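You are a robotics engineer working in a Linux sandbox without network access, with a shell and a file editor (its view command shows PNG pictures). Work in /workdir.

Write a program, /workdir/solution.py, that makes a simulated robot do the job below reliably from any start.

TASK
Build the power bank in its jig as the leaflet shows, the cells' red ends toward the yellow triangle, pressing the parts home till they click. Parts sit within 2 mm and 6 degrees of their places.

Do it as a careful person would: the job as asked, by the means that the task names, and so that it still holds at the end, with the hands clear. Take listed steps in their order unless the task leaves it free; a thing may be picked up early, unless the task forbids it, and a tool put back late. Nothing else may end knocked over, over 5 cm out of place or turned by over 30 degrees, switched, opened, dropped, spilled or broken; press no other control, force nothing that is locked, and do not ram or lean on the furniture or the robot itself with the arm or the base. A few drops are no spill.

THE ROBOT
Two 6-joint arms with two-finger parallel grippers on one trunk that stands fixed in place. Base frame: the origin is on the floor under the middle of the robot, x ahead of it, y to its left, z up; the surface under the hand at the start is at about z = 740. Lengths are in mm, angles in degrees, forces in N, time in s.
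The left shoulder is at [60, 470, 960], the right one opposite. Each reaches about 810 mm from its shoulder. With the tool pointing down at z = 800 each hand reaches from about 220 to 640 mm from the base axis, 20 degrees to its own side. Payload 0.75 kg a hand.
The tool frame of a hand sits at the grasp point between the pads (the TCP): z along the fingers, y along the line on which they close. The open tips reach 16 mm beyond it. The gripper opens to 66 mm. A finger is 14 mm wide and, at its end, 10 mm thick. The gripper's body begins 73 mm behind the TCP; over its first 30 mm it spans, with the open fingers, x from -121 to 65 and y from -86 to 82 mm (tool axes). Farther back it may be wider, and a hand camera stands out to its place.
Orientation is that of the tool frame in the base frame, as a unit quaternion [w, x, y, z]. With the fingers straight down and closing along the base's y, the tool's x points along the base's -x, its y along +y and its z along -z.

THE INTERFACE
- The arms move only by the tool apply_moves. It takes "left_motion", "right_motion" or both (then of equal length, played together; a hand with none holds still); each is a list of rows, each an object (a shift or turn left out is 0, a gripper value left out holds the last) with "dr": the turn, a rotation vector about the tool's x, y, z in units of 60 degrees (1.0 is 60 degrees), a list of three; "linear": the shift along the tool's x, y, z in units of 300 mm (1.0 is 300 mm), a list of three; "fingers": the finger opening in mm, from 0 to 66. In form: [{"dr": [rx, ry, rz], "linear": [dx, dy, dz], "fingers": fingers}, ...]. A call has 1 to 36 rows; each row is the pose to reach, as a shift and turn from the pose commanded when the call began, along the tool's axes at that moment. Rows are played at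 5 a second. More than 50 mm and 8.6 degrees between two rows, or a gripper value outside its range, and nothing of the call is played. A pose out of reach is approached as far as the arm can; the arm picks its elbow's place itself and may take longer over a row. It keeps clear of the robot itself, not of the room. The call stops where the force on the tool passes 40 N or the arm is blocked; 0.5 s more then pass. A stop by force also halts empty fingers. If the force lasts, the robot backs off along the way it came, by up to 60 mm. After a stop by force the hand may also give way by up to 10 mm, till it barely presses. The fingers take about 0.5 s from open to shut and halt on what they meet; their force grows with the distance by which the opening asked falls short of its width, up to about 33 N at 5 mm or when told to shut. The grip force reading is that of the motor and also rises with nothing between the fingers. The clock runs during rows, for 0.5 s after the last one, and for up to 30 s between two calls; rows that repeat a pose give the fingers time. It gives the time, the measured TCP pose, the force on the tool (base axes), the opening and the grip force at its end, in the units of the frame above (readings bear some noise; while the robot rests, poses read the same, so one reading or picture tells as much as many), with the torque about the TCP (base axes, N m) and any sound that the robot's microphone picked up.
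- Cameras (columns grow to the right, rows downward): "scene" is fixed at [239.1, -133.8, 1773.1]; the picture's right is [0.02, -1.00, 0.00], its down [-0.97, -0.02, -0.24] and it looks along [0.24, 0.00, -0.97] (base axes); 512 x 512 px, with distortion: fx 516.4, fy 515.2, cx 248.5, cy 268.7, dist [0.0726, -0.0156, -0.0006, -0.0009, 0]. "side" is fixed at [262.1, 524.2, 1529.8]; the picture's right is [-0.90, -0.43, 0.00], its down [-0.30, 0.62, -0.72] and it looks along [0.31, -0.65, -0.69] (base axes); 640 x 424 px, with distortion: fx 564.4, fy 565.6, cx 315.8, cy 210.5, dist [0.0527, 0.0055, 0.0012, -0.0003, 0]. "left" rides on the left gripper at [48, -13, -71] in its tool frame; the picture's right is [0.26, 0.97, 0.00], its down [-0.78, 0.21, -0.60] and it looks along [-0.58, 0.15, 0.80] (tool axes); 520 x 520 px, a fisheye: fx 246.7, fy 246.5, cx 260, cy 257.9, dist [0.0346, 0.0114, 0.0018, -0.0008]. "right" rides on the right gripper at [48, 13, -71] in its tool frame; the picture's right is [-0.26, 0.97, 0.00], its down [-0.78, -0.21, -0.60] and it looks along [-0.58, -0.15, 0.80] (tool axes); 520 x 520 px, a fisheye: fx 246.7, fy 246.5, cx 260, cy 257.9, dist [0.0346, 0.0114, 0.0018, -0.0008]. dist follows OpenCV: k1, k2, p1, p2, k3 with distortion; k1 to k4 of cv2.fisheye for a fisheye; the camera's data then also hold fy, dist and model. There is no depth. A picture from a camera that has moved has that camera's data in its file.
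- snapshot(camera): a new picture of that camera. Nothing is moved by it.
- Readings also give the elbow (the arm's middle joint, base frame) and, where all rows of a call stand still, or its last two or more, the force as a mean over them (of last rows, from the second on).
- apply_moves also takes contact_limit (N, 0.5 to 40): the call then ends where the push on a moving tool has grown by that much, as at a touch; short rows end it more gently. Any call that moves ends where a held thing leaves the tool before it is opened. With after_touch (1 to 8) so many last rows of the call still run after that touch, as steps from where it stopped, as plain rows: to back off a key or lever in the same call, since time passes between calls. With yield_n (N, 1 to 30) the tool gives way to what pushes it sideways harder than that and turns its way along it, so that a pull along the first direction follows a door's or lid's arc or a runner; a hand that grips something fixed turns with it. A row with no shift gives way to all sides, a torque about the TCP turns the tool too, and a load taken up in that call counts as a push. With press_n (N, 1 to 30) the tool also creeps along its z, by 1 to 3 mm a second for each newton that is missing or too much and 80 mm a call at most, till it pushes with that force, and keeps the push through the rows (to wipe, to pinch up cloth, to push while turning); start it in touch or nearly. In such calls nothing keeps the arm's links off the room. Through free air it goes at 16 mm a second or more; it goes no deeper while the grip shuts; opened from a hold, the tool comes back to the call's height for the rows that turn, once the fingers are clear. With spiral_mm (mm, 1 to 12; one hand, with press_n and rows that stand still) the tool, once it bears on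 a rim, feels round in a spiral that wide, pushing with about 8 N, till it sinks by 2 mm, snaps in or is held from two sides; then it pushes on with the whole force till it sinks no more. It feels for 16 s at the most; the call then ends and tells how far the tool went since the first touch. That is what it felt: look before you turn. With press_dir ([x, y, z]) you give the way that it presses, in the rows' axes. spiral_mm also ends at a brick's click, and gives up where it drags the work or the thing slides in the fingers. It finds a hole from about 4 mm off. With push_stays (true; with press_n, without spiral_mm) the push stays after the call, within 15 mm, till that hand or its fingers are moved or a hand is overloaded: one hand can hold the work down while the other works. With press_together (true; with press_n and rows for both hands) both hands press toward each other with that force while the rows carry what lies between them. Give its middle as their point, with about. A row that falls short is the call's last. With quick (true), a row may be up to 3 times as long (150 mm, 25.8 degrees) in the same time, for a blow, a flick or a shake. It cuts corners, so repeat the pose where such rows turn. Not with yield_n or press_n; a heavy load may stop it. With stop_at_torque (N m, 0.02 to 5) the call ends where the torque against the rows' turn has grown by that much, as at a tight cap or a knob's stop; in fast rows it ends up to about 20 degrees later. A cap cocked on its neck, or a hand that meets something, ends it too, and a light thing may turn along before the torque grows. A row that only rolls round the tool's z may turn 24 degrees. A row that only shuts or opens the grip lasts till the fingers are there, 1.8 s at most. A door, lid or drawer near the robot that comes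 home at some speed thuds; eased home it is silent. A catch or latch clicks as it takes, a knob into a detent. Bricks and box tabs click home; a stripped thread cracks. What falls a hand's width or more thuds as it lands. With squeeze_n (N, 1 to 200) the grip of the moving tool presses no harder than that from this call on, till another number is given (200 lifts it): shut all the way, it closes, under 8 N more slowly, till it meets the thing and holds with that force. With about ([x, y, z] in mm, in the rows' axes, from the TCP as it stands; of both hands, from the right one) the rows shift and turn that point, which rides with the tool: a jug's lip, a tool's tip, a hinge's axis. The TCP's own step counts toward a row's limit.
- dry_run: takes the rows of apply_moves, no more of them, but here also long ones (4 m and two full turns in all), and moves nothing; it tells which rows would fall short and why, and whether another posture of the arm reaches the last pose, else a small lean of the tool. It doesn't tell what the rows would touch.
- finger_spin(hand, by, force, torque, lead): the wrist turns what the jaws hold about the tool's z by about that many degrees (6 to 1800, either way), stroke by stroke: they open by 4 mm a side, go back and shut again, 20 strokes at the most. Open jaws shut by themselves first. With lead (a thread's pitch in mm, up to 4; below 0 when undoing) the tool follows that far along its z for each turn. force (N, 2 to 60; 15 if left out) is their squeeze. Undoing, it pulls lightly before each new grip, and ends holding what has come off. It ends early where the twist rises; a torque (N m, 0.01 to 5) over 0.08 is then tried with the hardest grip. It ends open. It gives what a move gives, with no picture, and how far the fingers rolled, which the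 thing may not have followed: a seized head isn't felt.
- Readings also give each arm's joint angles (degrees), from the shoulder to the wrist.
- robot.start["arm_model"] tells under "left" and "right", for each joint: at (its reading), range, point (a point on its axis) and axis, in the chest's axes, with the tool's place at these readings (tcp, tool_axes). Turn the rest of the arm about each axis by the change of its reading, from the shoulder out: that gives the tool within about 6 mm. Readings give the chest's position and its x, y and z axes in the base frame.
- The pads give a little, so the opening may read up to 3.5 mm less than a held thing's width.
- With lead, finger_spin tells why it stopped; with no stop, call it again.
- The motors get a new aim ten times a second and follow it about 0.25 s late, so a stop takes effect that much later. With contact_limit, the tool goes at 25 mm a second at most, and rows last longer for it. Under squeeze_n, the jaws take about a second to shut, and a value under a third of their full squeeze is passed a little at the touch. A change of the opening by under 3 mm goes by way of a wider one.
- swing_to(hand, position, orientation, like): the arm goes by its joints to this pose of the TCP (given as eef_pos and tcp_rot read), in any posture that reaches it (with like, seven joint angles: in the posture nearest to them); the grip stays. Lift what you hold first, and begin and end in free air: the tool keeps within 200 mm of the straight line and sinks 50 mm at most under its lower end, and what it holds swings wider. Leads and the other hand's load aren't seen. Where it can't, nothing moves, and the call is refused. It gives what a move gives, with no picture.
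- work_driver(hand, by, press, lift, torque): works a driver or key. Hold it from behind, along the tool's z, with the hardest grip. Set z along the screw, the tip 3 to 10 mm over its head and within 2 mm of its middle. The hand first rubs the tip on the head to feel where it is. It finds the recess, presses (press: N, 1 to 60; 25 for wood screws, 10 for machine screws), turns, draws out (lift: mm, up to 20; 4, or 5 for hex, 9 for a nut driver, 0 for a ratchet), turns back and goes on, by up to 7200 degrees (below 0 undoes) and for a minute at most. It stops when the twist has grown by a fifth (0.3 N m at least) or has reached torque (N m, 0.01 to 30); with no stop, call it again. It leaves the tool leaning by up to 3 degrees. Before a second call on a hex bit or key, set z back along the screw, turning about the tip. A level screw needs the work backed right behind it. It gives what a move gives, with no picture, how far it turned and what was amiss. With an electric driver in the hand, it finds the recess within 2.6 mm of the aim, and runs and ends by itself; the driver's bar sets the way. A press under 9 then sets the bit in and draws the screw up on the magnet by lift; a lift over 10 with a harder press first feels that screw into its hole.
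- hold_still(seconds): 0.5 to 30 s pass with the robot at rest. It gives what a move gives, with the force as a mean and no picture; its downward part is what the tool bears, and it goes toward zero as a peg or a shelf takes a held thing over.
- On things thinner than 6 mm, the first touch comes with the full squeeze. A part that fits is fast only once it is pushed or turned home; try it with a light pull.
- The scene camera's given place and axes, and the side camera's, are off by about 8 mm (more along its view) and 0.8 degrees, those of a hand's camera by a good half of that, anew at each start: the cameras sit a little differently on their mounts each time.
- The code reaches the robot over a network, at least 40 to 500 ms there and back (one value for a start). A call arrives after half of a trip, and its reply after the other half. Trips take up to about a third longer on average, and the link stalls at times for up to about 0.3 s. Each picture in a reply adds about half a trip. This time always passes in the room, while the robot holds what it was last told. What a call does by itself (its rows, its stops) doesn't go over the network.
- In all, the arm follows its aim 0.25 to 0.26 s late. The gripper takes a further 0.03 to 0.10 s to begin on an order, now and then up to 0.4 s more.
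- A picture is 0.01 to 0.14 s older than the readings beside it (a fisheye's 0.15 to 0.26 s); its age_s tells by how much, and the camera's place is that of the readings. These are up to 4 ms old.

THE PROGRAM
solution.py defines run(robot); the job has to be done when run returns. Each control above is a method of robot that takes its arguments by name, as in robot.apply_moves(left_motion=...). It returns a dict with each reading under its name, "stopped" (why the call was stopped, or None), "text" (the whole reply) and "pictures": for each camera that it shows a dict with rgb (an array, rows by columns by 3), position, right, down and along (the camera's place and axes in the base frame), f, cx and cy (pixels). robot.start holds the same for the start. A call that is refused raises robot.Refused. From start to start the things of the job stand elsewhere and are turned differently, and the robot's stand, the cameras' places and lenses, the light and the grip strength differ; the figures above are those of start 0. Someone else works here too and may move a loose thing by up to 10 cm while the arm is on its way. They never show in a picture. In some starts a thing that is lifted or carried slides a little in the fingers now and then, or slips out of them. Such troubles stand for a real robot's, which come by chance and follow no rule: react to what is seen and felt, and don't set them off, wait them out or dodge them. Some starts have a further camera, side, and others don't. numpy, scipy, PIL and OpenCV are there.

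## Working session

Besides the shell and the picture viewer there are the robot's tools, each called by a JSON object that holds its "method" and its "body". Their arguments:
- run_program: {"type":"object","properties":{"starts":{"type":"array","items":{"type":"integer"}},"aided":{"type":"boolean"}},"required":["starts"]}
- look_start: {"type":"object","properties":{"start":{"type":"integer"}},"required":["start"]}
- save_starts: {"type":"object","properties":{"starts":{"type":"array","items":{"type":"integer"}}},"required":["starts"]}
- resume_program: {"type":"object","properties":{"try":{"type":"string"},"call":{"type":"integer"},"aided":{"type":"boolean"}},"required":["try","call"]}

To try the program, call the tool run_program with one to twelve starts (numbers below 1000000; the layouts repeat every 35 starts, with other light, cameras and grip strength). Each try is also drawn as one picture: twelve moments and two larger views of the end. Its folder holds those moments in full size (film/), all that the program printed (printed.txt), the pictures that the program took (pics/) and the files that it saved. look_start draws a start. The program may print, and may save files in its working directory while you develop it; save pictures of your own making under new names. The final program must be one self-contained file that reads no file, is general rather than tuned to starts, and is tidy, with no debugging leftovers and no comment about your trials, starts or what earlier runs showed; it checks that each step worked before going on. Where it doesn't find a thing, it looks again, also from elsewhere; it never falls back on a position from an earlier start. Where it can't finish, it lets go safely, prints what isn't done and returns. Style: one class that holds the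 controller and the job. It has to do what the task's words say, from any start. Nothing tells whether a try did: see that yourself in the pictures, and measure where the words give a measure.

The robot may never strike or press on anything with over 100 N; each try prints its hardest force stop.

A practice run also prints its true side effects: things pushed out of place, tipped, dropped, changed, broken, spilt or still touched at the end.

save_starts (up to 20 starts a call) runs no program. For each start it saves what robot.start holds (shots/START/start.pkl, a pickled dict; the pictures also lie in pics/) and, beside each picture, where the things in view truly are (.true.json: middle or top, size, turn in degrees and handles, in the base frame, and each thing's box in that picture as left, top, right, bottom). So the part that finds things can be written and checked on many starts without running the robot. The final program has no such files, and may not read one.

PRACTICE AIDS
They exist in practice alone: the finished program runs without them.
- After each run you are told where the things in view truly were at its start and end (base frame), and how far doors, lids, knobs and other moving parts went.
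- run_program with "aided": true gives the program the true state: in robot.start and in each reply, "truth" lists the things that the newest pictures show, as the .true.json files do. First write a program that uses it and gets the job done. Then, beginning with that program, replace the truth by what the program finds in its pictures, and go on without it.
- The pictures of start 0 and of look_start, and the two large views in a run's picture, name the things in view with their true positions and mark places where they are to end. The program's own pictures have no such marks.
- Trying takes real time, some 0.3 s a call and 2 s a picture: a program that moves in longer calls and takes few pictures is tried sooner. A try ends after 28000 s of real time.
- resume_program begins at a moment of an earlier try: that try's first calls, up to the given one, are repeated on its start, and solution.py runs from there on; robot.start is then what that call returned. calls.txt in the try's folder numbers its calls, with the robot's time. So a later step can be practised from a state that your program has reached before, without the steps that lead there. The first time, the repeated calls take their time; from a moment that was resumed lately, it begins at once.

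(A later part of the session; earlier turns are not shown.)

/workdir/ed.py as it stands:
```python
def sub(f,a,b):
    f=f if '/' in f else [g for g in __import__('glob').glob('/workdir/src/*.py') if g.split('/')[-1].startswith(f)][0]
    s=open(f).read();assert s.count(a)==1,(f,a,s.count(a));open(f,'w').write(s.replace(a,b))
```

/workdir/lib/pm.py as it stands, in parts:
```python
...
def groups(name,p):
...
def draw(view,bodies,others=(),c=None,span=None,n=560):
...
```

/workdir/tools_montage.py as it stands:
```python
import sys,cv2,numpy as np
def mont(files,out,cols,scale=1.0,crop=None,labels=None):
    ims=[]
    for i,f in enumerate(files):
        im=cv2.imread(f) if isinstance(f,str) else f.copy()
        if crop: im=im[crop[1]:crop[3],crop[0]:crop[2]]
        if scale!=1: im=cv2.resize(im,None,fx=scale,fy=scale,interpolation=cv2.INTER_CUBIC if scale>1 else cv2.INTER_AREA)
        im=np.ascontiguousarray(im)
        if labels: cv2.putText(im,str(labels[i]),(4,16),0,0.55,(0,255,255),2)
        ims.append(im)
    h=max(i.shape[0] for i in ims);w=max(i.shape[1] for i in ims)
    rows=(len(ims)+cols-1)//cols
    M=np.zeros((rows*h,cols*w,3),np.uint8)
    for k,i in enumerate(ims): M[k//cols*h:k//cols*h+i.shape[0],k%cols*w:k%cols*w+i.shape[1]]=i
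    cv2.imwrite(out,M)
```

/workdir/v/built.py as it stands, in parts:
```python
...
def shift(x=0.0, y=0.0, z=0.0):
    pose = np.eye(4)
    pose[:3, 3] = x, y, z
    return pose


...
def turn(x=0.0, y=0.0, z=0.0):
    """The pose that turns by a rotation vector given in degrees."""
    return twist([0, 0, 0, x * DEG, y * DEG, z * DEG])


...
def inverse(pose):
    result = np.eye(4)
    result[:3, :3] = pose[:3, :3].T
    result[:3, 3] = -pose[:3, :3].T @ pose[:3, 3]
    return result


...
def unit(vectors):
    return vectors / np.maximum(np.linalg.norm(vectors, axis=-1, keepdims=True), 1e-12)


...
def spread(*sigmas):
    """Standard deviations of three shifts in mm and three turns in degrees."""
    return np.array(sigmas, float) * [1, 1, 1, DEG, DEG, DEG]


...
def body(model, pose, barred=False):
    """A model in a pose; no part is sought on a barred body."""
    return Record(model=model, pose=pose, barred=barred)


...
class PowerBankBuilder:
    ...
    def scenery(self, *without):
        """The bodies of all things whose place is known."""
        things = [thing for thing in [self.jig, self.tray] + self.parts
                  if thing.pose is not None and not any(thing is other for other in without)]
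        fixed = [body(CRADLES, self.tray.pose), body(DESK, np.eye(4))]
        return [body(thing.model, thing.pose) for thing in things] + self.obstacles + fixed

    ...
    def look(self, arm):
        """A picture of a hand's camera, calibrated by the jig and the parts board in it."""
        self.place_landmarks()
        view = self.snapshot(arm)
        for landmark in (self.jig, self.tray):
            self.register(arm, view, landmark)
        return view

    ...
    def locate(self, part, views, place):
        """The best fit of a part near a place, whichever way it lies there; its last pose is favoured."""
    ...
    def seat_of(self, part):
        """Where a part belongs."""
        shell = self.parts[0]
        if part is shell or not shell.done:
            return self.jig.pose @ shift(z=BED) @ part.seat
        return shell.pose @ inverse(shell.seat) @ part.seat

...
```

```bash
cd /workdir && grep -h RECOVER runs/038_start*/log.txt | sed -E 's/^ *[0-9]+ +[0-9]+ //' | sort | uniq -c | sort -rn | cut -c1-120; a=$(grep 'STEP 9' runs/038_start26/log.txt | awk '{print $1}'); ./lg 038 26 $a | grep -v -E 'settle|push' | head -60 | cut -c1-170
```

```text
     27 RECOVER the port panel lies where the hands cannot take it
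     14 RECOVER the port panel is not where it was
     13 RECOVER the upper shell does not go in
     11 RECOVER None
      8 RECOVER the indicator cannot be taken in its seat
      6 RECOVER the torch panel cannot be taken in its seat
      6 RECOVER the port panel cannot be taken in its seat
      6 RECOVER the button cannot be taken in its seat
      3 RECOVER the window does not go in
      2 RECOVER the torch panel is not where it was
      2 RECOVER the left arm was stopped: stopped in row 7 (left hand): the held thing left the tool; the commanded pose
      2 RECOVER the left arm was stopped: stopped in row 5 (left hand): the held thing left the tool; the commanded pose
      2 RECOVER the fingers do not get around the port panel
      1 RECOVER the right arm was stopped: stopped in row 7 (right hand): the held thing left the tool; the commanded po
      1 RECOVER the left arm was stopped: stopped in row 6 (left hand): the held thing left the tool; the commanded pose
      1 RECOVER the left arm was stopped: stopped in row 4 (left hand): the held thing left the tool; the commanded pose
      1 RECOVER the charge board is not where it was
      1 RECOVER the cell is not where it was
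      1 RECOVER the cell does not go in
      1 RECOVER the button is not where it was
 686 2152 pressed torch panel 0.9 clicked TRUE(450 200 771 h-1)
 686 2152 DONE torch panel TRUE(450 200 771 h-1) clicks 8
 686 2152 STEP 9 port panel cpu 322 mem 225
 686 2152 plan port panel right w6 g1.0 take 5.7 lean 29 gap 22 leave 11.1 lean 40 rise 0.0 (array([338., -34., 754.]), 120, 'up1.0') 1.4s
 691 2170 refit port panel 0.81 86 [-0.33 0.04 -0.09 0.09 0.58 3.31] (537.5 4.8 753.1 h105.9 up0.98) TRUE(537 1 753 h106 t12) #126
 693 2172 refit port panel 0.68 180 [0.54 0.18 0.15 -0.17 0.16 0.09] (538.0 5.0 753.2 h105.9 up0.98) TRUE(537 1 753 h106 t12) #127
 699 2189 held 0.65 63 gap 5.0 [-0.2 -0.05 -0.08 0.11 -0.63 0.07] (535.6 2.3 766.7 h105.9 up0.97) TRUE(535 -1 768 h106 t12) #128
 702 2198 held 0.59 62 gap 5.0 [0.73 0.09 0.25 -0.01 -0.26 0.15] (341.6 -34.0 766.4 h119.2) TRUE(340 -36 766 h119 t1) #129
 705 2207 release (341.6 -32.7 755.0 h119.7) seat (279.2 199.8 770.8 h0.7) gap 5.0 [-1.1 -6.8 11.2]
 709 2213 refit port panel 0.59 87 [0.27 0.16 -0.07 -0.03 -0.02 -0.54] (341.9 -32.6 754.2 h119.5) TRUE(340 -35 754 h119) #130
 709 2213 locate port panel at [342. -33.] 0.59 m29 (342.2 -32.5 754.0 h119.5) TRUE(340 -35 754 h119) #131 8.8s
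 709 2213 plan port panel left w6 g0.0 take 0.7 lean 0 gap 15 leave 2.8 lean 0 rise 4.9 SEAT 0.3s
 715 2247 refit port panel 0.49 112 [-1.01 -1.17 -0.02 0.01 0.01 0.05] (340.9 -33.7 754.3 h119.5) TRUE(340 -35 754 h119) #132
 715 2247 locate port panel at [341. -34.] 0.60 m49 (345.6 -23.9 763.1 h-98.6 up0.41) TRUE(340 -35 754 h119) #133 8.4s
 715 2247 RECOVER the port panel is not where it was
 722 2272 locate port panel at [346. -24.] 0.45 m38 (340.7 -33.9 753.6 h-60.5) TRUE(340 -35 754 h119) #134 8.9s
 725 2290 overview scene
 731 2313 locate port panel at [243. 11.] 0.13 m-41 (196.6 -18.1 749.7 h-176.1) TRUE(340 -35 754 h119) #135 9.0s
 736 2335 locate port panel at [268. 9.] 0.16 m-35 (247.2 20.3 769.2 h-117.7 up-0.00) TRUE(340 -35 754 h119) #136 9.3s
 748 2388 locate port panel at [411. 180.] 0.18 m-5 (368.8 170.4 749.0 h-109.5) TRUE(340 -35 754 h119) #137 10.2s
 748 2388 plan port panel left w6 g0.0 take 0.7 lean 0 gap 15 leave 2.8 lean 0 rise 4.9 SEAT 0.2s
 750 2403 refit port panel 0.50 99 [0.46 0.59 -0.09 -0. 0. 0.11] (341.2 -33.3 754.2 h-60.4) TRUE(340 -35 754 h119) #138
 750 2403 locate port panel at [341. -33.] 0.62 m25 (341.1 -33.5 753.8 h119.5) TRUE(340 -35 754 h119) #139 8.1s
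 752 2414 refit port panel 0.43 231 [0.06 -0.77 -0. -0.01 0.01 0.05] (341.2 -34.1 754.3 h-60.3) TRUE(340 -35 754 h119) #140
 752 2414 locate port panel at [341. -34.] 0.51 m39 (341.3 -34.1 754.4 h119.7) TRUE(340 -35 754 h119) #141 7.8s
 752 2414 ground 0.00 calls 0
 757 2435 held 0.33 91 gap 4.9 [0.01 -0.15 0.11 0.25 -0.03 -0.23] (342.0 -32.8 770.3 h-60.1) TRUE(341 -34 771 h119 t3) #142
 759 2441 held 0.30 99 gap 4.9 [-0.15 -0.03 0.02 0.14 0.03 0.17] (279.6 200.2 792.2 h0.4) TRUE(280 201 793 h-180 t2) #143
 761 2446 held 0.25 104 gap 4.9 [-0. 0. 0. 0. 0. 0.] (280.1 199.9 787.1 h1.0) TRUE(281 201 788 h-180 t2) #144
 765 2462 wiggle [-0.4 0.04 1.14] -> [-1.26 0.14 -3.62] [-2.5 1. 3.4]
 766 2464 release (279.3 200.4 775.3 h0.9) seat (279.7 200.1 771.4 h0.8) gap 4.9 [-3.1 3.1 4.5]
 770 2470 refit port panel 0.37 138 [-0.44 0.71 -0.24 -0.05 1.22 -0.35] (278.8 200.8 772.8 h0.3) TRUE(280 200 773 h-180) #145
 770 2470 locate port panel at [279. 201.] 0.48 m25 (278.7 202.9 780.6 h0.9 up-1.00) TRUE(280 200 773 h-180) #146 11.2s
 780 2510 pressed port panel -1.5 TRUE(280 200 771 h-180)
 785 2522 locate port panel at [279. 201.] 0.48 m34 (279.7 200.0 771.0 h-179.4) TRUE(280 200 771 h-180) #147 11.2s
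 788 2543 overview scene
 794 2566 locate port panel at [243. 14.] 0.36 m10 (187.8 -12.2 752.9 h0.5) TRUE(280 200 771 h-180) #148 8.8s
 799 2589 locate port panel at [268. 11.] 0.18 m-29 (247.7 21.4 768.9 h112.2 up0.00) TRUE(280 200 771 h-180) #149 9.0s
 811 2642 locate port panel at [412. 180.] 0.36 m3 (377.1 171.9 754.9 h-2.6 up0.00) TRUE(280 200 771 h-180) #150 9.5s
 811 2642 plan port panel left w38.7 g3.0 take 3.7 lean 0 gap 54.7 leave 0.4 lean 0 rise 0.0 SEAT 0.2s
 814 2660 refit port panel 0.32 83 [-0.8 -0.41 -0.03 -0.01 0. -0.04] (279.6 200.0 770.8 h-179.4) TRUE(280 200 771 h-180) #151
 814 2660 locate port panel at [280. 200.] 0.40 m14 (278.4 200.9 778.7 h155.3 up0.43) TRUE(280 200 771 h-180) #152 5.8s
 814 2660 RECOVER the port panel is not where it was
 819 2677 overview scene
 825 2696 locate port panel at [280. 200.] 0.52 m47 (279.8 200.0 771.2 h-179.3) TRUE(280 200 771 h-180) #153 6.8s
 825 2696 plan port panel left w38.7 g3.0 take 3.7 lean 0 gap 54.7 leave 0.4 lean 0 rise 0.0 SEAT 0.1s
 828 2712 refit port panel 0.32 84 [-0.78 0.08 -0.01 -0. 0. -0.09] (279.8 200.0 770.8 h-179.3) TRUE(280 200 771 h-180) #154
 828 2712 locate port panel at [280. 200.] 0.46 m21 (282.0 199.9 779.0 h156.2 up0.43) TRUE(280 200 771 h-180) #155 5.8s
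 828 2712 RECOVER the port panel is not where it was
 835 2733 locate port panel at [280. 200.] 0.52 m45 (279.7 199.8 770.8 h-179.2) TRUE(280 200 771 h-180) #156 6.7s
 835 2733 plan port panel left w38.7 g3.0 take 3.7 lean 0 gap 54.7 leave 0.4 lean 0 rise 0.0 SEAT 0.1s
 838 2749 refit port panel 0.34 82 [-0.85 0.08 -0.03 -0. 0.01 0.14] (279.7 199.8 770.8 h-179.2) TRUE(280 200 771 h-180) #157
 838 2749 locate port panel at [280. 200.] 0.44 m16 (279.6 200.0 777.5 h-176.7 up0.51) TRUE(280 200 771 h-180) #158 5.9s
 838 2749 RECOVER the port panel is not where it was
 843 2766 overview scene
 849 2784 locate port panel at [280. 200.] 0.53 m51 (279.7 199.9 771.3 h-179.7) TRUE(280 200 771 h-180) #159 6.7s
 849 2784 plan port panel left w38.7 g3.0 take 3.7 lean 0 gap 54.7 leave 0.4 lean 0 rise 0.0 SEAT 0.2s
 852 2801 refit port panel 0.36 74 [-0.7 0.11 -0.09 -0.01 -0.01 0.41] (279.0 200.0 770.7 h-179.3) TRUE(280 200 771 h-180) #160
 852 2801 locate port panel at [279. 200.] 0.56 m34 (279.7 199.5 776.1 h-177.7 up-0.44) TRUE(280 200 771 h-180) #161 6.0s
 854 2810 refit port panel 0.34 138 [0.29 -0.06 -0.06 -0.01 -0.03 -0.31] (279.1 200.0 770.8 h-179.3) TRUE(280 200 771 h-180) #162
```

```bash
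cd /workdir && cat src/g_search.py
```

```text
# --------------------------------------------------------------------- search

def level_grid(pose, length, width, grain):
    """Points that cover a rectangle around a pose, row by row along its x."""
    x, y = np.meshgrid(np.arange(-length / 2, length / 2, grain), np.arange(-width / 2, width / 2, grain), indexing="ij")
    return apply(pose, np.stack([x, y, 0 * x], -1))


def rendered(bodies, origin, grid):
    """The colours that bodies show from an origin toward a grid of points, and which body shows them."""
    _, colours, owners, _ = cast(bodies, origin, unit(grid - origin).reshape(-1, 3))
    return colours.reshape(grid.shape).astype(np.float32), owners.reshape(grid.shape[:2])


def spot_fixture(view, bodies):
    """The pose on the table in which bodies given about the origin best match a picture, and how well."""
    length, width, _ = 2 * bodies[0].model.high + 32
    patch = level_grid(np.eye(4), length, width, 4)
    pattern = rendered(bodies + [body(DESK, shift(-700, 0, -TABLE))], 1e4 * UP, patch)[0] @ OPPONENT.T
    tones, best = cv2.GaussianBlur(view.tones, None, 0.8), (0.0, None)
    for yaw in range(0, 360, 4):
        grid = level_grid(shift(450, 0, TABLE + 10) @ turn(z=yaw), 860, 860, 4)
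        scores = cv2.matchTemplate(sample(tones, project(view, grid)), pattern, cv2.TM_CCOEFF_NORMED)
        cell = np.unravel_index(scores.argmax(), scores.shape)
        if scores[cell] > best[0]:
            best = scores[cell], shift(*grid[cell][:2], TABLE) @ turn(z=yaw) @ shift(*-patch[0, 0])
    return best


def unhidden(view):
    """The mask of a picture's pixels that are not taken up by the fingers."""
    mask = view.usable.copy()
    for finger in view.fingers:
        for corners in finger.model.solids:
            between = (corners[:, None] + corners).reshape(-1, 3) / 2
            cv2.fillConvexPoly(mask, cv2.convexHull(project(view, apply(finger.pose, between)).astype(np.int32)), 0)
    return cv2.erode(mask, np.ones((9, 9), np.uint8))


def rough_fit(view, bodies):
    """The motion that lays the colours of bodies, and of the table around them, on a picture."""
    origin, mask = view.pose[:3, 3], unhidden(view).astype(np.float32)
    grid = np.vstack([level_grid(thing.pose, *(2 * thing.model.high[:2] + 50), 6).reshape(-1, 3) for thing in bodies[:2]])
    rays = unit(grid - origin)
    depth, colours, *_ = cast(bodies, origin, rays)
    points, expected = origin + depth[:, None] * rays, colours @ OPPONENT.T
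    weights = (100 / depth) ** 2
    handle = shift(*np.average(points, 0, weights))
    tones = cv2.GaussianBlur(view.tones, None, 1.5)

    def likeness(step):
        pixels = project(view, apply(handle @ twist(step) @ inverse(handle), points))[None]
        share = weights * sample(mask, pixels)[0] + 1e-9
        first, second = (values - np.average(values, 0, share) for values in (sample(tones, pixels)[0], expected))
        return share @ (first * second).sum(1) / np.sqrt(share @ (first ** 2).sum(1) * (share @ (second ** 2).sum(1)) + 1e-9)

    step = max((np.array([x, y, 0, 0, 0, 0.0]) for x, y in product(range(-36, 37, 12), repeat=2)), key=likeness)
    best = likeness(step)
    for size in (6, 6, 6, 3, 3, 3, 3, 1.5, 1.5, 1.5, 1.5, 0.7, 0.7, 0.7):
        for change in np.vstack([np.eye(6), -np.eye(6)]) * size * spread(1, 1, 1, 0.4, 0.4, 0.4):
            score = likeness(step + change)
            if score > best:
                step, best = step + change, score
    return handle @ twist(step) @ inverse(handle)


def plan_view(view, scenery, grid):
    """A picture laid on a level grid, in the models' light, beside what the known things would show there."""
    def showing(*models):
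        return np.isin(owners, [index for index, thing in enumerate(scenery) if any(thing.model is m for m in models)])

    expected, owners = rendered(scenery, view.pose[:3, 3], grid)
    pixels = project(view, grid)
    seen = sample(view.rgb, pixels).astype(np.float32)
    visible = (sample(unhidden(view), pixels, cv2.INTER_NEAREST) > 0) & (owners >= 0)
    ratio, tray = seen / np.maximum(expected, 1), visible & showing(TRAY)
    wood = visible & showing(DESK) & (seen[..., 0] > 1.2 * seen[..., 2]) & (seen[..., 0] > seen[..., 1])
    gain = np.median(ratio[wood if wood.sum() > 500 else visible], 0) if visible.any() else np.ones(3, np.float32)
    if tray.sum() > 500:
        expected[tray] *= np.median(ratio[tray], 0) / gain
    barred = showing(*[thing.model for thing in scenery if thing.barred])
    return Record(seen=seen / gain, expected=expected, visible=visible & ~barred, ground=showing(DESK, TRAY), grid=grid,
                  origin=view.pose[:3, 3], novelty=sample(view.novelty, pixels))


def evidence(plan, colour):
    """How far each point of a plan view has changed toward a colour, from 0 to 1."""
    change, toward = (plan.seen - plan.expected) @ OPPONENT.T, (np.float32(colour) - plan.expected) @ OPPONENT.T
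    size = np.maximum(np.linalg.norm(toward, axis=-1), 30)
    share = (change * toward).sum(-1) / size ** 2
    aside = np.linalg.norm(change - share[..., None] * toward, axis=-1) / size
    return np.clip(np.minimum(share, 1.1) - 0.8 * aside, 0, 1) * plan.visible


def regions(mask, closing, area):
    """The convex outlines of the large regions of a mask."""
    mask = cv2.morphologyEx(mask.astype(np.uint8), cv2.MORPH_OPEN, np.ones((3, 3), np.uint8))
    mask = cv2.morphologyEx(mask, cv2.MORPH_CLOSE, np.ones((closing, closing), np.uint8))
    contours = cv2.findContours(mask, cv2.RETR_EXTERNAL, cv2.CHAIN_APPROX_SIMPLE)[0]
    return [cv2.convexHull(contour) for contour in contours if cv2.contourArea(contour) > area]


def prism(corners, bottom, top):
    return np.array([(x, y, z) for x, y in corners for z in (bottom, top)])


def obstacles_in(plan):
    """The board of another job with its load, and the leaflets, which lean back from their front edges."""
    def corners_of(contour):
        return plan.grid[tuple(cv2.approxPolyDP(contour, 2, True)[:, 0, ::-1].T)][:, :2]

    found, board = [], np.zeros(plan.ground.shape, np.uint8)
    bare = cv2.erode(plan.ground.astype(np.uint8), np.ones((7, 7), np.uint8)) > 0
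    blue = regions((evidence(plan, BLUE) > 0.6) & (plan.seen[..., 2] > 1.15 * plan.seen[..., 0]) & bare, 9, 1200)
    if blue:
        rim = cv2.boxPoints(cv2.minAreaRect(np.vstack(blue)))
        cv2.fillConvexPoly(board, rim.astype(np.int32), 1)
        for size, height in ((1, 5), (13, 25)):
            for outer in regions(cv2.erode(board, np.ones((size, size), np.uint8)), 1, 100):
                found.append(body(shape((BLUE, prism(corners_of(outer), TABLE, TABLE + height))), np.eye(4), True))
    for contour in regions((evidence(plan, PAPER) > 0.4) & (board == 0) & bare, 5, 1200):
        corners = corners_of(contour)
        sides = np.roll(corners, -1, 0) - corners
        backs = unit(np.stack([-sides[:, 1], sides[:, 0]], 1))
        backs *= np.sign(((corners.mean(0) - corners) * backs).sum(1))[:, None]
        front = (np.linalg.norm(sides, axis=1) * backs[:, 0] ** 3).argmax()
        edge = np.array([corners[front], corners[front] + sides[front]])
        solid = np.vstack([prism(edge, TABLE, TABLE + 2), prism(edge + 175 * backs[front], TABLE, TABLE + 245)])
        found.append(body(shape((PAPER, solid)), np.eye(4), True))
    return found


def candidates(plan, sort, count):
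    """The likeliest places of a kind of part in a plan view, each turned along its longest side."""
    grain = np.linalg.norm(plan.grid[1, 0] - plan.grid[0, 0])
    signs = evidence(plan, sort.colour) * plan.novelty * (0.5 + 0.5 * cv2.erode(plan.ground.astype(np.float32), np.ones((3, 3))))
    length, width = np.sort(sort.model.high[:2] - sort.model.low[:2])[::-1] / grain
    reach = int(length / 2 + 9 / grain)
    x, y = np.indices((2 * reach + 1,) * 2) - reach
    scores = []
    for yaw in np.arange(0, 180, 10) * DEG:
        along, across = np.abs(x * np.cos(yaw) + y * np.sin(yaw)), np.abs(y * np.cos(yaw) - x * np.sin(yaw))
        beyond = np.maximum(along - length / 2, across - width / 2) * grain
        inside, around = beyond < 0, (beyond > 2) & (beyond < 8)
        scores.append(cv2.filter2D(signs, -1, inside / inside.sum() - around / around.sum()))
    yaws = 10 * np.argmax(scores, 0) - 90 * (sort.model.high[1] > sort.model.high[0])
    scores, found = np.max(scores, 0), []
    for _ in range(count):
        cell = np.unravel_index(scores.argmax(), scores.shape)
        if scores[cell] > 0.06:
            found.append(Record(pose=shift(*plan.grid[cell]) @ turn(z=yaws[cell]), score=scores[cell]))
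        scores[np.linalg.norm(plan.grid - plan.grid[cell], axis=-1) < max(length * grain * 0.6, 14)] = 0
    return found


def red_end_first(views, pose):
    """A cell's pose without any roll, turned end for end if the pictures show the red end behind."""
    redness = 0.0
    for view in views:
        toward = (view.pose[:3, 3] - pose[:3, 3]) @ pose[:3, :3] * (0, 1, 1)
        ends = apply(pose, np.array([[(side * x, 0, 0) for x in range(26, 32)] for side in (1, -1)]) + 9 * unit(toward))
        pixels = project(view, ends)
        if sample(unhidden(view), pixels, cv2.INTER_NEAREST).all():
            red, green, _ = np.moveaxis(sample(view.rgb, pixels) + 1.0, -1, 0)
            redness += np.median(np.log(red / green), 1) @ (1, -1)
    pose = pose @ turn(x=-np.arctan2(pose[2, 1], pose[2, 2]) / DEG)
    return pose @ turn(z=180) if redness < -0.5 else pose


def placings(plan, sort, margin):
    """The poses on a plan view's level in which a kind of part best explains its colours.

    They are sought up to margin cells from the middle of the view.
    """
    seen, ground = plan.seen @ OPPONENT.T, plan.expected @ OPPONENT.T
    unexplained = np.minimum(((seen - ground) ** 2).sum(-1), ((np.float32(sort.colour) @ OPPONENT.T - ground) ** 2).sum(-1))
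    visible = plan.visible.astype(np.float32)
    layers = np.dstack([seen, unexplained - (seen ** 2).sum(-1)]).astype(np.float32) * visible[..., None]
    patch, middle, found = plan.grid[margin:-margin, margin:-margin], plan.grid.mean((0, 1)), []
    for stance in sort.stances:
        scores, poses = [], []
        for yaw in range(0, 360, 10):
            pose = standing(sort.model, shift(*middle) @ turn(z=yaw) @ stance, middle[2])
            colours, owners = rendered([body(sort.model, pose)], plan.origin, patch)
            tones = colours @ OPPONENT.T
            match = (cv2.matchTemplate(layers, np.dstack([2 * tones, owners >= 0]).astype(np.float32), cv2.TM_CCORR)
                     - cv2.matchTemplate(visible, (tones ** 2).sum(-1), cv2.TM_CCORR))
            cell = np.unravel_index(match.argmax(), match.shape)
            scores.append(match[cell])
            poses.append(shift(*(plan.grid[cell] - patch[0, 0])) @ pose)
        before, after = np.roll(scores, 1), np.roll(scores, -1)
        peaks = np.flatnonzero((scores >= before) & (scores >= after))
        for index in sorted(peaks, key=lambda peak: -scores[peak])[:2]:
            yaw = 5 * (after - before)[index] / max(2 * scores[index] - (before + after)[index], 1e-6)
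            found.append((scores[index], spun(poses[index], yaw)))
    best = max(score for score, _ in found)
    return [pose for score, pose in found if score >= best - 0.6 * abs(best)]
```

```bash
cd /workdir && a=$(grep 'STEP 6' runs/038_start13/log.txt | awk '{print $1}'); ./lg 038 13 $a | head -32 | cut -c1-150; grep -h -B3 -A1 'snap' runs/038_start*/log.txt | grep -E 'settle|snap|release' | awk '/settle/{s=$0} /snap/{if(s!="")print s " || " $0; s=""} /release/{s=""}' | head -20 | cut -c1-100
```

```text
 333 990 pressed charge board 0.5 clicked TRUE(295 50 771 h0)
 333 990 DONE charge board TRUE(295 50 771 h0) clicks 5
 333 990 STEP 6 indicator cpu 169 mem 227
 333 990 plan indicator right w20 g0.0 take 0.0 lean 0 gap 36 leave 0.0 lean 0 rise 0.0 SEAT 0.2s
 335 993 refit indicator 0.89 191 [0.05 -0.13 -0.24 0.01 0.02 0.24] (477.6 -119.9 757.6 h-0.5) TRUE(480 -115 758 h0) #60
 337 996 refit indicator 0.82 415 [0.17 0.25 -0.3 0. 0.02 0.03] (477.8 -119.7 757.5 h-0.5) TRUE(480 -115 758 h0) #61
 341 1006 ground -1.51 calls 4
 341 1006 refit indicator 0.82 411 [0.48 -0.18 0.02 0. 0. 0.01] (478.3 -119.9 756.3 h-0.5) TRUE(480 -115 758 h0) #62
 343 1014 settle 2 [-0.66 -0.43 -0.31]
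 346 1018 held 0.75 262 gap 19.4 [0.18 -0.05 -0.64 -0.01 0.54 -0.05] (476.6 -122.0 774.7 h-0.7) TRUE(478 -117 776 h0 t1) #63
 348 1023 held 0.78 263 gap 19.4 [0.14 0.05 -0.3 -0.04 0.06 0.13] (295.8 54.6 795.8 h-1.0) TRUE(296 58 795 h0 t1) #64
 350 1025 held 0.79 263 gap 19.4 [0.08 0.03 -0.2 -0.04 -0.18 0.04] (295.3 54.1 783.5 h-1.0) TRUE(295 57 783 h0) #65
 [352] snap, pop
 352 1034 settle 2 [-0.09 -0.41 -0.59]
 352 1034 release (295.2 53.8 779.1 h-1.2) seat (295.0 54.1 774.9 h-1.0) gap 19.4 [-10.6 -27.2 1.5]
 355 1039 DONE indicator TRUE(295 57 776 h0) clicks 5
 355 1039 MEND 1
 355 1039 lift indicator
 363 1069 settle 3 [-0.4 -0.3 0.11]
 374 1097 settle 1 [-0.56 0.05 -0.19]
 376 1101 push left 2.6666666666666665 [-0.28 0.57 -0.01] [-0.5 1. 6.4]
 377 1103 push left 5.333333333333333 [-0.28 0.77 -0.23] [-1.8 1.4 9.9]
 378 1105 push left 8.0 [-0.28 0.54 -0.45] [0.3 -0.1 13.9]
 379 1107 push left 10.666666666666666 [-0.1 0.31 -0.56] [6.2 -8.8 18.5]
 380 1109 push left 13.333333333333332 [-0.2 0.51 -0.56] [6. -8.8 20.3]
 381 1111 push left 16.0 [0.05 0.58 -0.75] [7.8 -12.1 22.7]
 382 1113 pressed indicator -0.8 TRUE(295 57 774 h-1)
 382 1113 lift indicator
 387 1128 settle 2 [-0.4 0.24 0.02]
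 396 1152 settle 1 [-0.48 -0.12 -0.13]
 398 1156 push left 2.6666666666666665 [0.09 -0.28 1.04] [0.7 -1.8 5.8]
 399 1158 push left 5.333333333333333 [-0.14 0.12 -0.07] [3.9 -9.2 10.6]
 197   642   settle 1 [-0.12  0.5   0.18] ||       [201]  snap
 322   961   settle 2 [ 0.01 -0.28 -0.64] ||       [326]  snap
 355  1043   settle 1 [-0.47  0.41 -0.17] ||       [357]  snap
 405  1173   settle 2 [ 0.11 -0.44  0.01] ||       [406]  snap
 502  1447   settle 1 [-0.5   0.23  0.34] ||       [504]  snap
 566  1649   settle 2 [ 0.66  0.33 -0.14] ||       [568]  snap
 687  1978   settle 2 [-0.03 -0.41  0.31] ||       [689]  snap
 742  2115   settle 2 [-0.73  0.5  -0.45] ||       [744]  snap
 367  1091   settle 2 [-0.41  0.61  0.  ] ||       [371]  snap
 431  1262   settle 1 [-0.55  0.53 -0.62] ||       [435]  snap
 487  1420   settle 2 [0.4  0.69 0.32] ||       [488]  snap
 508  1476   settle 4 [-0.03 -0.56  0.28] ||       [509]  snap
 629  1795   settle 1 [-0.16  0.46 -0.39] ||       [631]  snap
 661  1889   settle 1 [-0.33  0.33 -0.06] ||       [662]  snap
 711  2022   settle 1 [ 1.04 -1.43  3.66] ||       [715]  snap
 715  2033   settle 1 [ 2.57 -1.22  5.28] ||       [814]  snap
 818  2325   settle 2 [ 0.35 -0.07  0.47] ||       [820]  snap
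 955  2645   settle 2 [-0.8   0.44 -0.52] ||       [957]  snap, snap
 220   717   settle 2 [-0.21  0.15  0.09] ||       [224]  snap
 409  1221   settle 2 [-0.07  0.37 -0.73] ||       [410]  snap
```

```bash
cd /workdir && cat > an_trk.py <<'EOF'
import re,glob
n=0
for f in sorted(glob.glob('runs/03[58]_start*/log.txt')):
    L=open(f).read().split('\n')
    for a,b in zip(L,L[1:]):
        m=re.search(r'^ *(\d+) +\d+ +refit ([a-z ]+) (\d\.\d\d) (\d+) .*?\(([-\d.]+) ([-\d.]+) ([-\d.]+) h([-\d.]+) up([-\d.]+)\)',a)
        k=re.search(r'^ *(\d+) +\d+ +locate ([a-z ]+) at .*?\] (\d\.\d\d) m(-?\d+) \(([-\d.]+) ([-\d.]+) ([-\d.]+) h([-\d.]+) up([-\d.]+)\) ?(TRUE\(.*?\))?',b)
        if m and k and m[1]==k[1]:
            n+=1
            p=list(map(float,m.groups()[4:9]));q=list(map(float,k.groups()[4:9]))
            d=max(abs(p[i]-q[i]) for i in range(3));dh=abs((p[3]-q[3]+180)%360-180)
            if (d>3 or (dh>15 and m[2]!='button') or abs(p[4]-q[4])>.3) and float(k[3])>float(m[3])+.05: print(f[5:-8],m[1],m[2],m[3],m[4],p,'->',k[3],'m'+k[4],q,k[10])
print(n)
EOF
python3 an_trk.py | sed 's/, / /g' | cut -c1-190
```

```text
035_start18 316 cell 0.59 183 [455.5 32.6 781.0 -1.5 1.0] -> 0.74 m86 [451.8 32.6 784.5 -1.1 1.0] TRUE(460 39 778 h-18 t72)
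035_start18 479 torch panel 0.50 201 [287.2 -16.4 749.3 -61.4 1.0] -> 0.69 m76 [286.6 -15.5 749.1 118.5 0.99] TRUE(292 -11 749 h-61 t0)
035_start18 498 torch panel 0.62 135 [493.9 42.6 773.7 -0.6 1.0] -> 0.88 m53 [493.8 42.7 772.9 179.4 1.0] TRUE(498 50 773 h0 t0)
035_start18 532 port panel 0.45 124 [324.2 43.0 774.1 -0.5 1.0] -> 0.55 m27 [324.2 40.6 782.0 -0.3 0.99] TRUE(329 50 773 h1 t0)
035_start19 965 torch panel 0.61 93 [249.8 43.2 749.3 90.0 1.0] -> 0.73 m33 [249.8 43.2 749.1 -90.0 1.0] TRUE(247 42 749 h90 t0)
035_start19 967 torch panel 0.52 210 [249.9 43.3 749.2 90.1 1.0] -> 0.60 m51 [249.7 43.2 748.7 -89.9 1.0] TRUE(247 42 749 h90 t0)
035_start19 1020 port panel 0.62 218 [386.3 21.3 754.2 90.3 1.0] -> 0.73 m73 [386.5 21.4 753.7 -89.7 1.0] TRUE(384 20 754 h90 t0)
035_start26 924 port panel 0.46 136 [279.0 201.8 770.6 0.2 1.0] -> 0.55 m43 [278.2 201.7 778.9 -0.1 1.0] TRUE(279 203 771 h-1 t0)
035_start4 650 port panel 0.38 140 [383.1 46.4 773.2 -0.5 1.0] -> 0.53 m21 [384.9 46.0 780.6 152.4 -0.41] TRUE(380 49 773 h0 t0)
038_start10 556 port panel 0.40 128 [273.9 103.6 772.9 0.0 1.0] -> 0.58 m24 [276.2 102.9 779.2 144.4 0.38] TRUE(280 101 773 h0 t0)
038_start12 602 torch panel 0.27 136 [449.9 198.6 773.1 -0.0 1.0] -> 0.67 m56 [449.5 197.7 777.9 -1.5 0.97] TRUE(449 199 777 h-2 t15)
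038_start12 638 port panel 0.58 105 [319.7 -42.5 754.3 -0.2 1.0] -> 0.71 m33 [319.7 -42.5 754.2 179.8 1.0] TRUE(320 -42 754 h0 t0)
038_start12 669 port panel 0.36 112 [280.6 198.7 772.6 -0.1 1.0] -> 0.45 m13 [282.2 198.7 780.5 153.2 -0.41] TRUE(280 200 773 h-1 t0)
038_start13 473 torch panel 0.64 188 [254.9 117.1 749.2 120.1 1.0] -> 0.74 m71 [254.8 117.0 748.9 -59.9 1.0] TRUE(253 119 749 h121 t0)
038_start17 413 torch panel 0.57 131 [501.6 -3.7 772.6 0.1 1.0] -> 0.87 m50 [501.4 -3.8 771.3 -180.0 1.0] TRUE(499 0 773 h0 t0)
038_start17 443 port panel 0.41 128 [332.4 -3.5 774.0 -0.7 1.0] -> 0.50 m23 [336.1 -1.9 773.5 -178.5 0.0] TRUE(329 0 773 h0 t0)
038_start18 521 torch panel 0.63 136 [494.3 43.3 773.4 -0.4 1.0] -> 0.87 m52 [494.1 43.4 772.4 179.5 1.0] TRUE(499 51 773 h0 t0)
038_start26 671 torch panel 0.43 145 [447.6 201.0 775.4 1.6 1.0] -> 0.56 m40 [447.1 200.1 782.7 2.7 0.99] TRUE(449 199 776 h0 t15)
038_start26 715 port panel 0.49 112 [340.9 -33.7 754.3 119.5 1.0] -> 0.60 m49 [345.6 -23.9 763.1 -98.6 0.41] TRUE(340 -35 754 h119 t0)
038_start26 750 port panel 0.50 99 [341.2 -33.3 754.2 -60.4 1.0] -> 0.62 m25 [341.1 -33.5 753.8 119.5 1.0] TRUE(340 -35 754 h119 t0)
038_start26 752 port panel 0.43 231 [341.2 -34.1 754.3 -60.3 1.0] -> 0.51 m39 [341.3 -34.1 754.4 119.7 1.0] TRUE(340 -35 754 h119 t0)
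038_start26 770 port panel 0.37 138 [278.8 200.8 772.8 0.3 1.0] -> 0.48 m25 [278.7 202.9 780.6 0.9 -1.0] TRUE(280 200 773 h-180 t0)
038_start26 814 port panel 0.32 83 [279.6 200.0 770.8 -179.4 1.0] -> 0.40 m14 [278.4 200.9 778.7 155.3 0.43] TRUE(280 200 771 h-180 t0)
038_start26 828 port panel 0.32 84 [279.8 200.0 770.8 -179.3 1.0] -> 0.46 m21 [282.0 199.9 779.0 156.2 0.43] TRUE(280 200 771 h-180 t0)
038_start26 838 port panel 0.34 82 [279.7 199.8 770.8 -179.2 1.0] -> 0.44 m16 [279.6 200.0 777.5 -176.7 0.51] TRUE(280 200 771 h-180 t0)
038_start26 852 port panel 0.36 74 [279.0 200.0 770.7 -179.3 1.0] -> 0.56 m34 [279.7 199.5 776.1 -177.7 -0.44] TRUE(280 200 771 h-180 t0)
038_start26 854 port panel 0.34 138 [279.1 200.0 770.8 -179.3 1.0] -> 0.47 m34 [282.1 199.8 776.2 174.4 -0.47] TRUE(280 200 771 h-180 t0)
038_start26 864 port panel 0.31 82 [279.7 199.7 770.8 -179.2 1.0] -> 0.41 m10 [280.2 201.7 773.9 -115.7 -0.0] TRUE(280 200 771 h-180 t0)
038_start26 878 port panel 0.31 82 [279.7 199.8 770.8 -179.4 1.0] -> 0.40 m8 [280.1 201.5 774.0 -3.8 0.0] TRUE(280 200 771 h-180 t0)
038_start26 888 port panel 0.32 85 [279.8 199.7 770.8 -179.3 1.0] -> 0.38 m7 [280.4 201.7 774.0 -93.6 0.0] TRUE(280 200 771 h-180 t0)
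038_start26 902 port panel 0.33 81 [279.7 199.7 770.8 -179.4 1.0] -> 0.42 m11 [276.5 198.1 779.7 -179.6 1.0] TRUE(280 200 771 h-180 t0)
038_start26 912 port panel 0.33 83 [279.7 199.7 770.8 -179.5 1.0] -> 0.42 m16 [281.8 202.2 778.9 157.2 -0.46] TRUE(280 200 771 h-180 t0)
038_start6 444 button 0.08 39 [318.5 -38.2 752.5 0.0 1.0] -> 0.32 m1 [317.0 -6.7 749.4 93.4 0.04] TRUE(255 -41 752 h91 t0)
038_start6 612 port panel 0.36 139 [274.4 205.6 774.3 -0.5 1.0] -> 0.55 m22 [276.9 204.9 781.5 152.2 -0.39] TRUE(279 200 773 h0 t0)
038_start7 203 cell 0.19 173 [263.0 -292.2 748.8 35.1 1.0] -> 0.91 m107 [235.5 -305.1 748.9 34.9 1.0] TRUE(239 -306 749 h35 t2)
038_start7 598 torch panel 0.64 191 [314.1 42.1 749.3 90.3 1.0] -> 0.73 m71 [314.0 42.1 749.0 -89.7 1.0] TRUE(318 41 749 h90 t0)
038_start7 675 port panel 0.43 118 [275.3 101.5 772.8 -0.3 1.0] -> 0.58 m25 [275.3 105.4 779.8 179.7 1.0] TRUE(280 100 773 h0 t0)
038_start8 753 port panel 0.55 234 [458.2 0.8 748.2 4.5 0.0] -> 0.66 m100 [458.1 0.6 749.7 -176.5 -0.01] TRUE(461 0 748 h-90 t90)
038_start8 774 port panel 0.62 248 [315.5 -87.9 747.9 -51.9 0.0] -> 0.81 m100 [315.7 -87.9 748.5 16.4 -0.03] TRUE(319 -88 748 h90 t90)
038_start8 884 port panel 0.61 64 [278.6 200.2 772.6 1.0 1.0] -> 0.69 m61 [280.4 197.1 781.8 -179.9 -1.0] TRUE(280 200 773 h0 t0)
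038_start9 620 port panel 0.48 86 [595.9 -106.2 749.3 159.9 1.0] -> 0.67 m22 [595.9 -106.2 749.0 -20.0 1.0] TRUE(597 -106 749 h160 t0)
038_start9 622 port panel 0.48 201 [595.9 -106.2 749.3 159.8 1.0] -> 0.66 m50 [595.9 -106.2 749.0 -20.2 1.0] TRUE(597 -106 749 h160 t0)
038_start9 673 port panel 0.37 100 [281.6 201.7 774.0 -0.1 1.0] -> 0.53 m20 [283.6 201.3 782.2 149.9 -0.39] TRUE(280 200 773 h1 t0)
229
```

```bash
cd /workdir && cat > t20.py <<'EOF'
from lib.rp import *
from tools_montage import mont
ims=[];L=[]
for run,s,n,i in (('038',9,620,9),('038',9,622,9),('038',12,638,9),('035',19,1020,9),('038',26,715,9),('038',26,752,9),('038',17,413,8),('038',13,473,8),('038',7,598,8),('035',18,479,8),('038',26,814,9),('038',7,675,9)):
    b,arm,v=ck(run,s,n);v=b.look(arm);p=b.parts[i]
    pose=p.pose if p.pose is not None else p.last_seen
    f=fit([v],[body(p.model,pose)],b.scenery(p),shift(*pose[:3,3]),spread(4,4,.5,.2,.2,5),4)
    pose=f.motion@pose
    ims.append(draw(v,[body(p.model,pose)],b.scenery(p),n=300,dots=False));L.append('%d@%d %.2f'%(s,n,f.score))
mont(ims,'/workdir/v/b.png',4,labels=L)
EOF
./py t20.py
```

```text
(no output)
```

View /workdir/v/b.png

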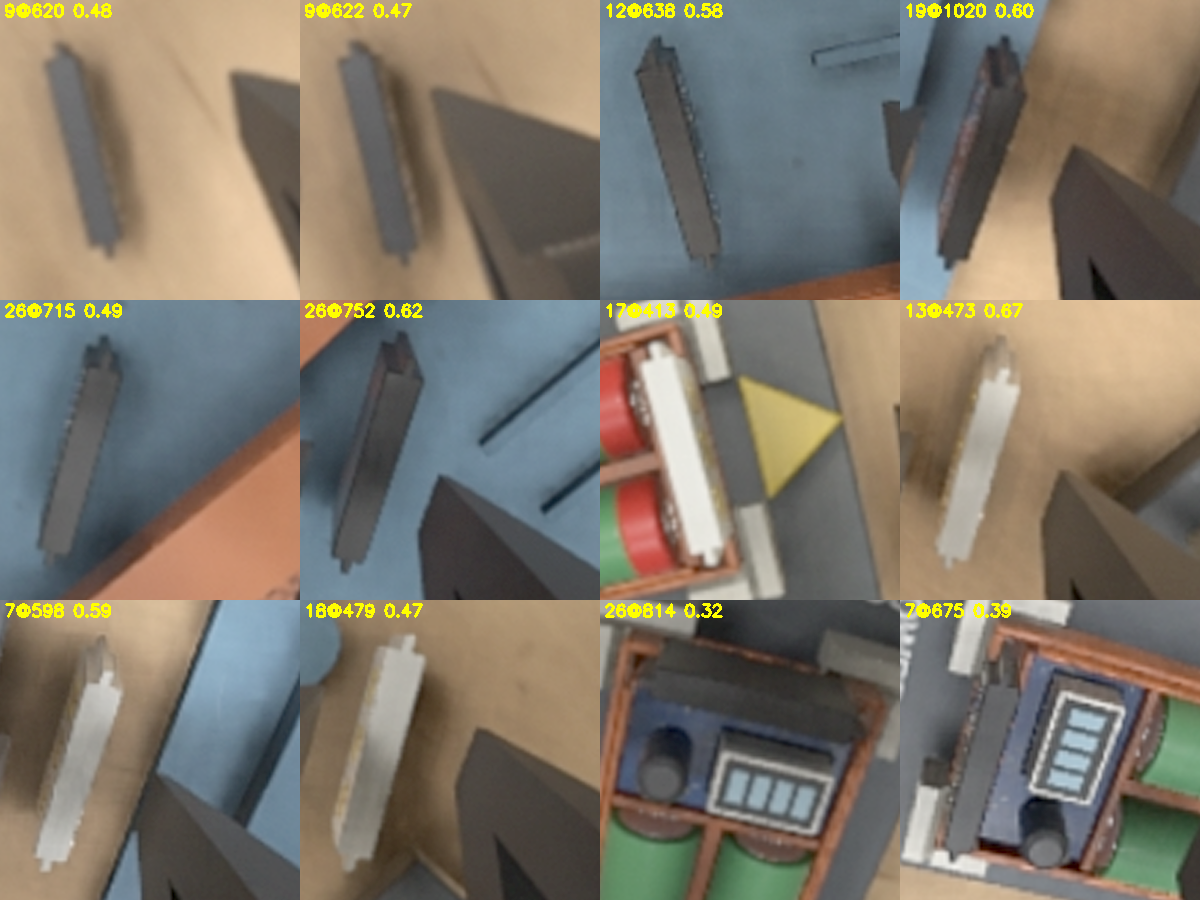

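```bash
cd /workdir && cp -r src src_old5 && ./py - <<'EOF'
from ed import sub
sub('d_','''    A face seen at a glancing angle mirrors what lies behind it.
''','''    A face seen at a glancing angle mirrors what lies behind it, and its marks cannot be made out.
''')
sub('d_','''    keep = (strength > 7) & (owner >= 0).all(0) & (owner < len(group)).any(0)
''','''    blurred = (glancing & (square < 0.35)).reshape(2, -1).all(0)
    keep = (strength > 7) & (owner >= 0).all(0) & (owner < len(group)).any(0) & ~blurred
''')
EOF
cat > t20.py <<'EOF'
from lib.rp import *
for run,s,n,i in (('038',9,620,9),('038',9,622,9),('038',12,638,9),('035',19,1020,9),('038',26,715,9),('038',26,752,9),('038',17,413,8),('038',13,473,8),('038',7,598,8),('035',18,479,8),('038',26,814,9),('038',7,675,9),('038',10,556,9),('038',6,612,9),('038',12,602,8),('038',26,671,8)):
    b,arm,v=ck(run,s,n);v=b.look(arm);p=b.parts[i]
    pose=p.pose if p.pose is not None else p.last_seen
    if n in(413,675,556,612,602,671):pose=shift(z=2)@b.seat_of(p)
    out=[]
    for fl in (np.eye(4),turn(z=180)):
        f=fit([v],[body(p.model,pose@fl)],b.scenery(p),shift(*pose[:3,3]),spread(4,4,.5,.2,.2,5),4)
        out+=['%.2f %d m%.0f'%(f.score,f.count,(f.score-.3)*f.count)]
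    p.last_seen=pose;r=b.locate(p,[v],pose)
    print(s,n,out,'loc %.2f m%.0f'%(r.score,r.merit),six(inverse(pose)@r.pose).round())
EOF
./py t20.py
```

```text
9 620 ['0.48 86 m15', '0.67 60 m22'] loc 0.67 m22 [  -0.   -0.   -0.   -0.   -0. -180.]
9 622 ['0.51 106 m22', '0.67 79 m29'] loc 0.66 m28 [  0.   0.  -0.   0.   0. 180.]
12 638 ['0.59 101 m29', '0.72 78 m33'] loc 0.72 m33 [ -0.  -0.  -0.  -0.  -0. 180.]
19 1020 ['0.72 94 m40', '0.72 89 m38'] loc 0.72 m43 [ 0. -0. -1.  0. -0.  0.]
26 715 ['0.50 109 m22', '0.52 77 m17'] loc 0.60 m49 [  7.  -6.   9.  82. -21. 126.]
26 752 ['0.70 107 m43', '0.72 103 m44'] loc 0.71 m46 [ 1. -1. -0. -0. -0.  0.]
17 413 ['0.72 88 m37', '0.72 88 m37'] loc 0.97 m54 [-2.  0. -1. -0.  9.  0.]
13 473 ['0.73 91 m40', '0.79 83 m42'] loc 0.73 m43 [ 0.  0. -0.  0. -0. -0.]
7 598 ['0.72 88 m38', '0.72 88 m38'] loc 0.73 m41 [-0.  0. -0.  0. -0.  0.]
18 479 ['0.52 91 m20', '0.53 89 m21'] loc 0.63 m34 [-1.  0. -1.  1.  6.  0.]
26 814 ['0.32 82 m2', '0.24 109 m-6'] loc 0.39 m13 [   1.   -1.    8. -145.   15.  -92.]
7 675 ['0.47 99 m17', '0.51 81 m17'] loc 0.51 m30 [-0.  1.  8. -0. -5.  0.]
10 556 ['0.40 106 m10', '0.45 84 m13'] loc 0.49 m20 [ -0.   1.   7. 180.   1.   7.]
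6 612 ['0.34 119 m5', '0.39 87 m8'] loc 0.66 m36 [  0.   6.   8. -11.  -1. 179.]
12 602 ['0.19 91 m-10', '0.19 91 m-10'] loc 0.69 m46 [ -3.  -1.  11.  37.   9. 171.]
26 671 ['0.67 98 m37', '0.66 91 m33'] loc 0.68 m40 [-2. -2. -0.  0.  0.  3.]
```

```bash
cd /workdir && cp src_old5/d_vision.py src/ && ./py - <<'EOF'
from ed import sub
sub('d_','''    A face seen at a glancing angle mirrors what lies behind it.
''','''    A face seen at a glancing angle mirrors what lies behind it, and its marks cannot be made out.
''')
sub('d_','''edges[:, 2:], origin - first) > 0
''','''edges[:, 2:4], origin - first) > 0
''')
sub('d_','''        drawn = (facing[:, 0] != facing[:, 1]) | (crease & facing[:, 0])
''','''        legible = ~edges[:, 4].any(1) | (np.abs(np.einsum("ij,ij->i", edges[:, 4], unit(origin - first))) > 0.33)
        drawn = ((facing[:, 0] != facing[:, 1]) | (crease & facing[:, 0])) & legible
''')
sub('b_','''    """Faces and edges of convex solids; a group is a colour followed by corner lists."""
''','''    """Faces and edges of convex solids; a group is a colour followed by corner lists.

    An edge holds its ends, the normals of its two faces and, if its solid is a flat mark, the normal of that.
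    """
''')
sub('b_','''faces[i, :3], faces[j, :3]])''','''faces[i, :3], faces[j, :3], np.ptp(corners, axis=0) < 0.2])''')
EOF
./py t20.py
```

```text
9 620 ['0.61 60 m19', '0.67 60 m22'] loc 0.67 m22 [  -0.   -0.   -0.   -0.   -0. -180.]
9 622 ['0.66 79 m29', '0.67 79 m29'] loc 0.66 m31 [ 0.  0. -0.  0. -0. -0.]
12 638 ['0.70 78 m31', '0.72 78 m33'] loc 0.70 m34 [-0. -0. -0.  0. -0. -0.]
19 1020 ['0.70 94 m38', '0.70 94 m38'] loc 0.70 m41 [ 0. -0. -1.  0. -0.  0.]
26 715 ['0.47 79 m14', '0.51 78 m16'] loc 0.60 m49 [   7.   -6.    9.  -33. -110.  -18.]
26 752 ['0.71 105 m44', '0.71 105 m44'] loc 0.71 m47 [ 1. -1. -0. -0. -0.  0.]
17 413 ['0.72 88 m37', '0.72 88 m37'] loc 0.95 m44 [-1.  0. -1.  0.  1.  0.]
13 473 ['0.76 87 m41', '0.75 88 m40'] loc 0.76 m44 [ 0.  0. -0.  0. -0. -0.]
7 598 ['0.69 93 m36', '0.69 93 m36'] loc 0.69 m40 [-0.  0. -0.  0. -0.  0.]
18 479 ['0.53 89 m21', '0.53 89 m21'] loc 0.54 m24 [-0.  0. -1. -0.  0.  0.]
26 814 ['0.32 82 m2', '0.32 82 m2'] loc 0.40 m14 [  1.  -1.   8.   7. -65. -10.]
7 675 ['0.51 85 m18', '0.50 85 m17'] loc 0.58 m25 [ -0.   5.   7.  -8.   1. 179.]
10 556 ['0.45 89 m14', '0.45 88 m13'] loc 0.50 m20 [  2.   0.   7.  92.  26. 148.]
6 612 ['0.38 91 m8', '0.37 91 m7'] loc 0.57 m22 [   2.   -1.    7.   -9. -114.   26.]
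12 602 ['0.35 132 m7', '0.19 91 m-10'] loc 0.68 m58 [ -0.  -1.   5. -10.  -9.  -2.]
26 671 ['0.69 95 m37', '0.66 93 m34'] loc 0.70 m41 [-2. -2. -0.  0.  0.  3.]
```

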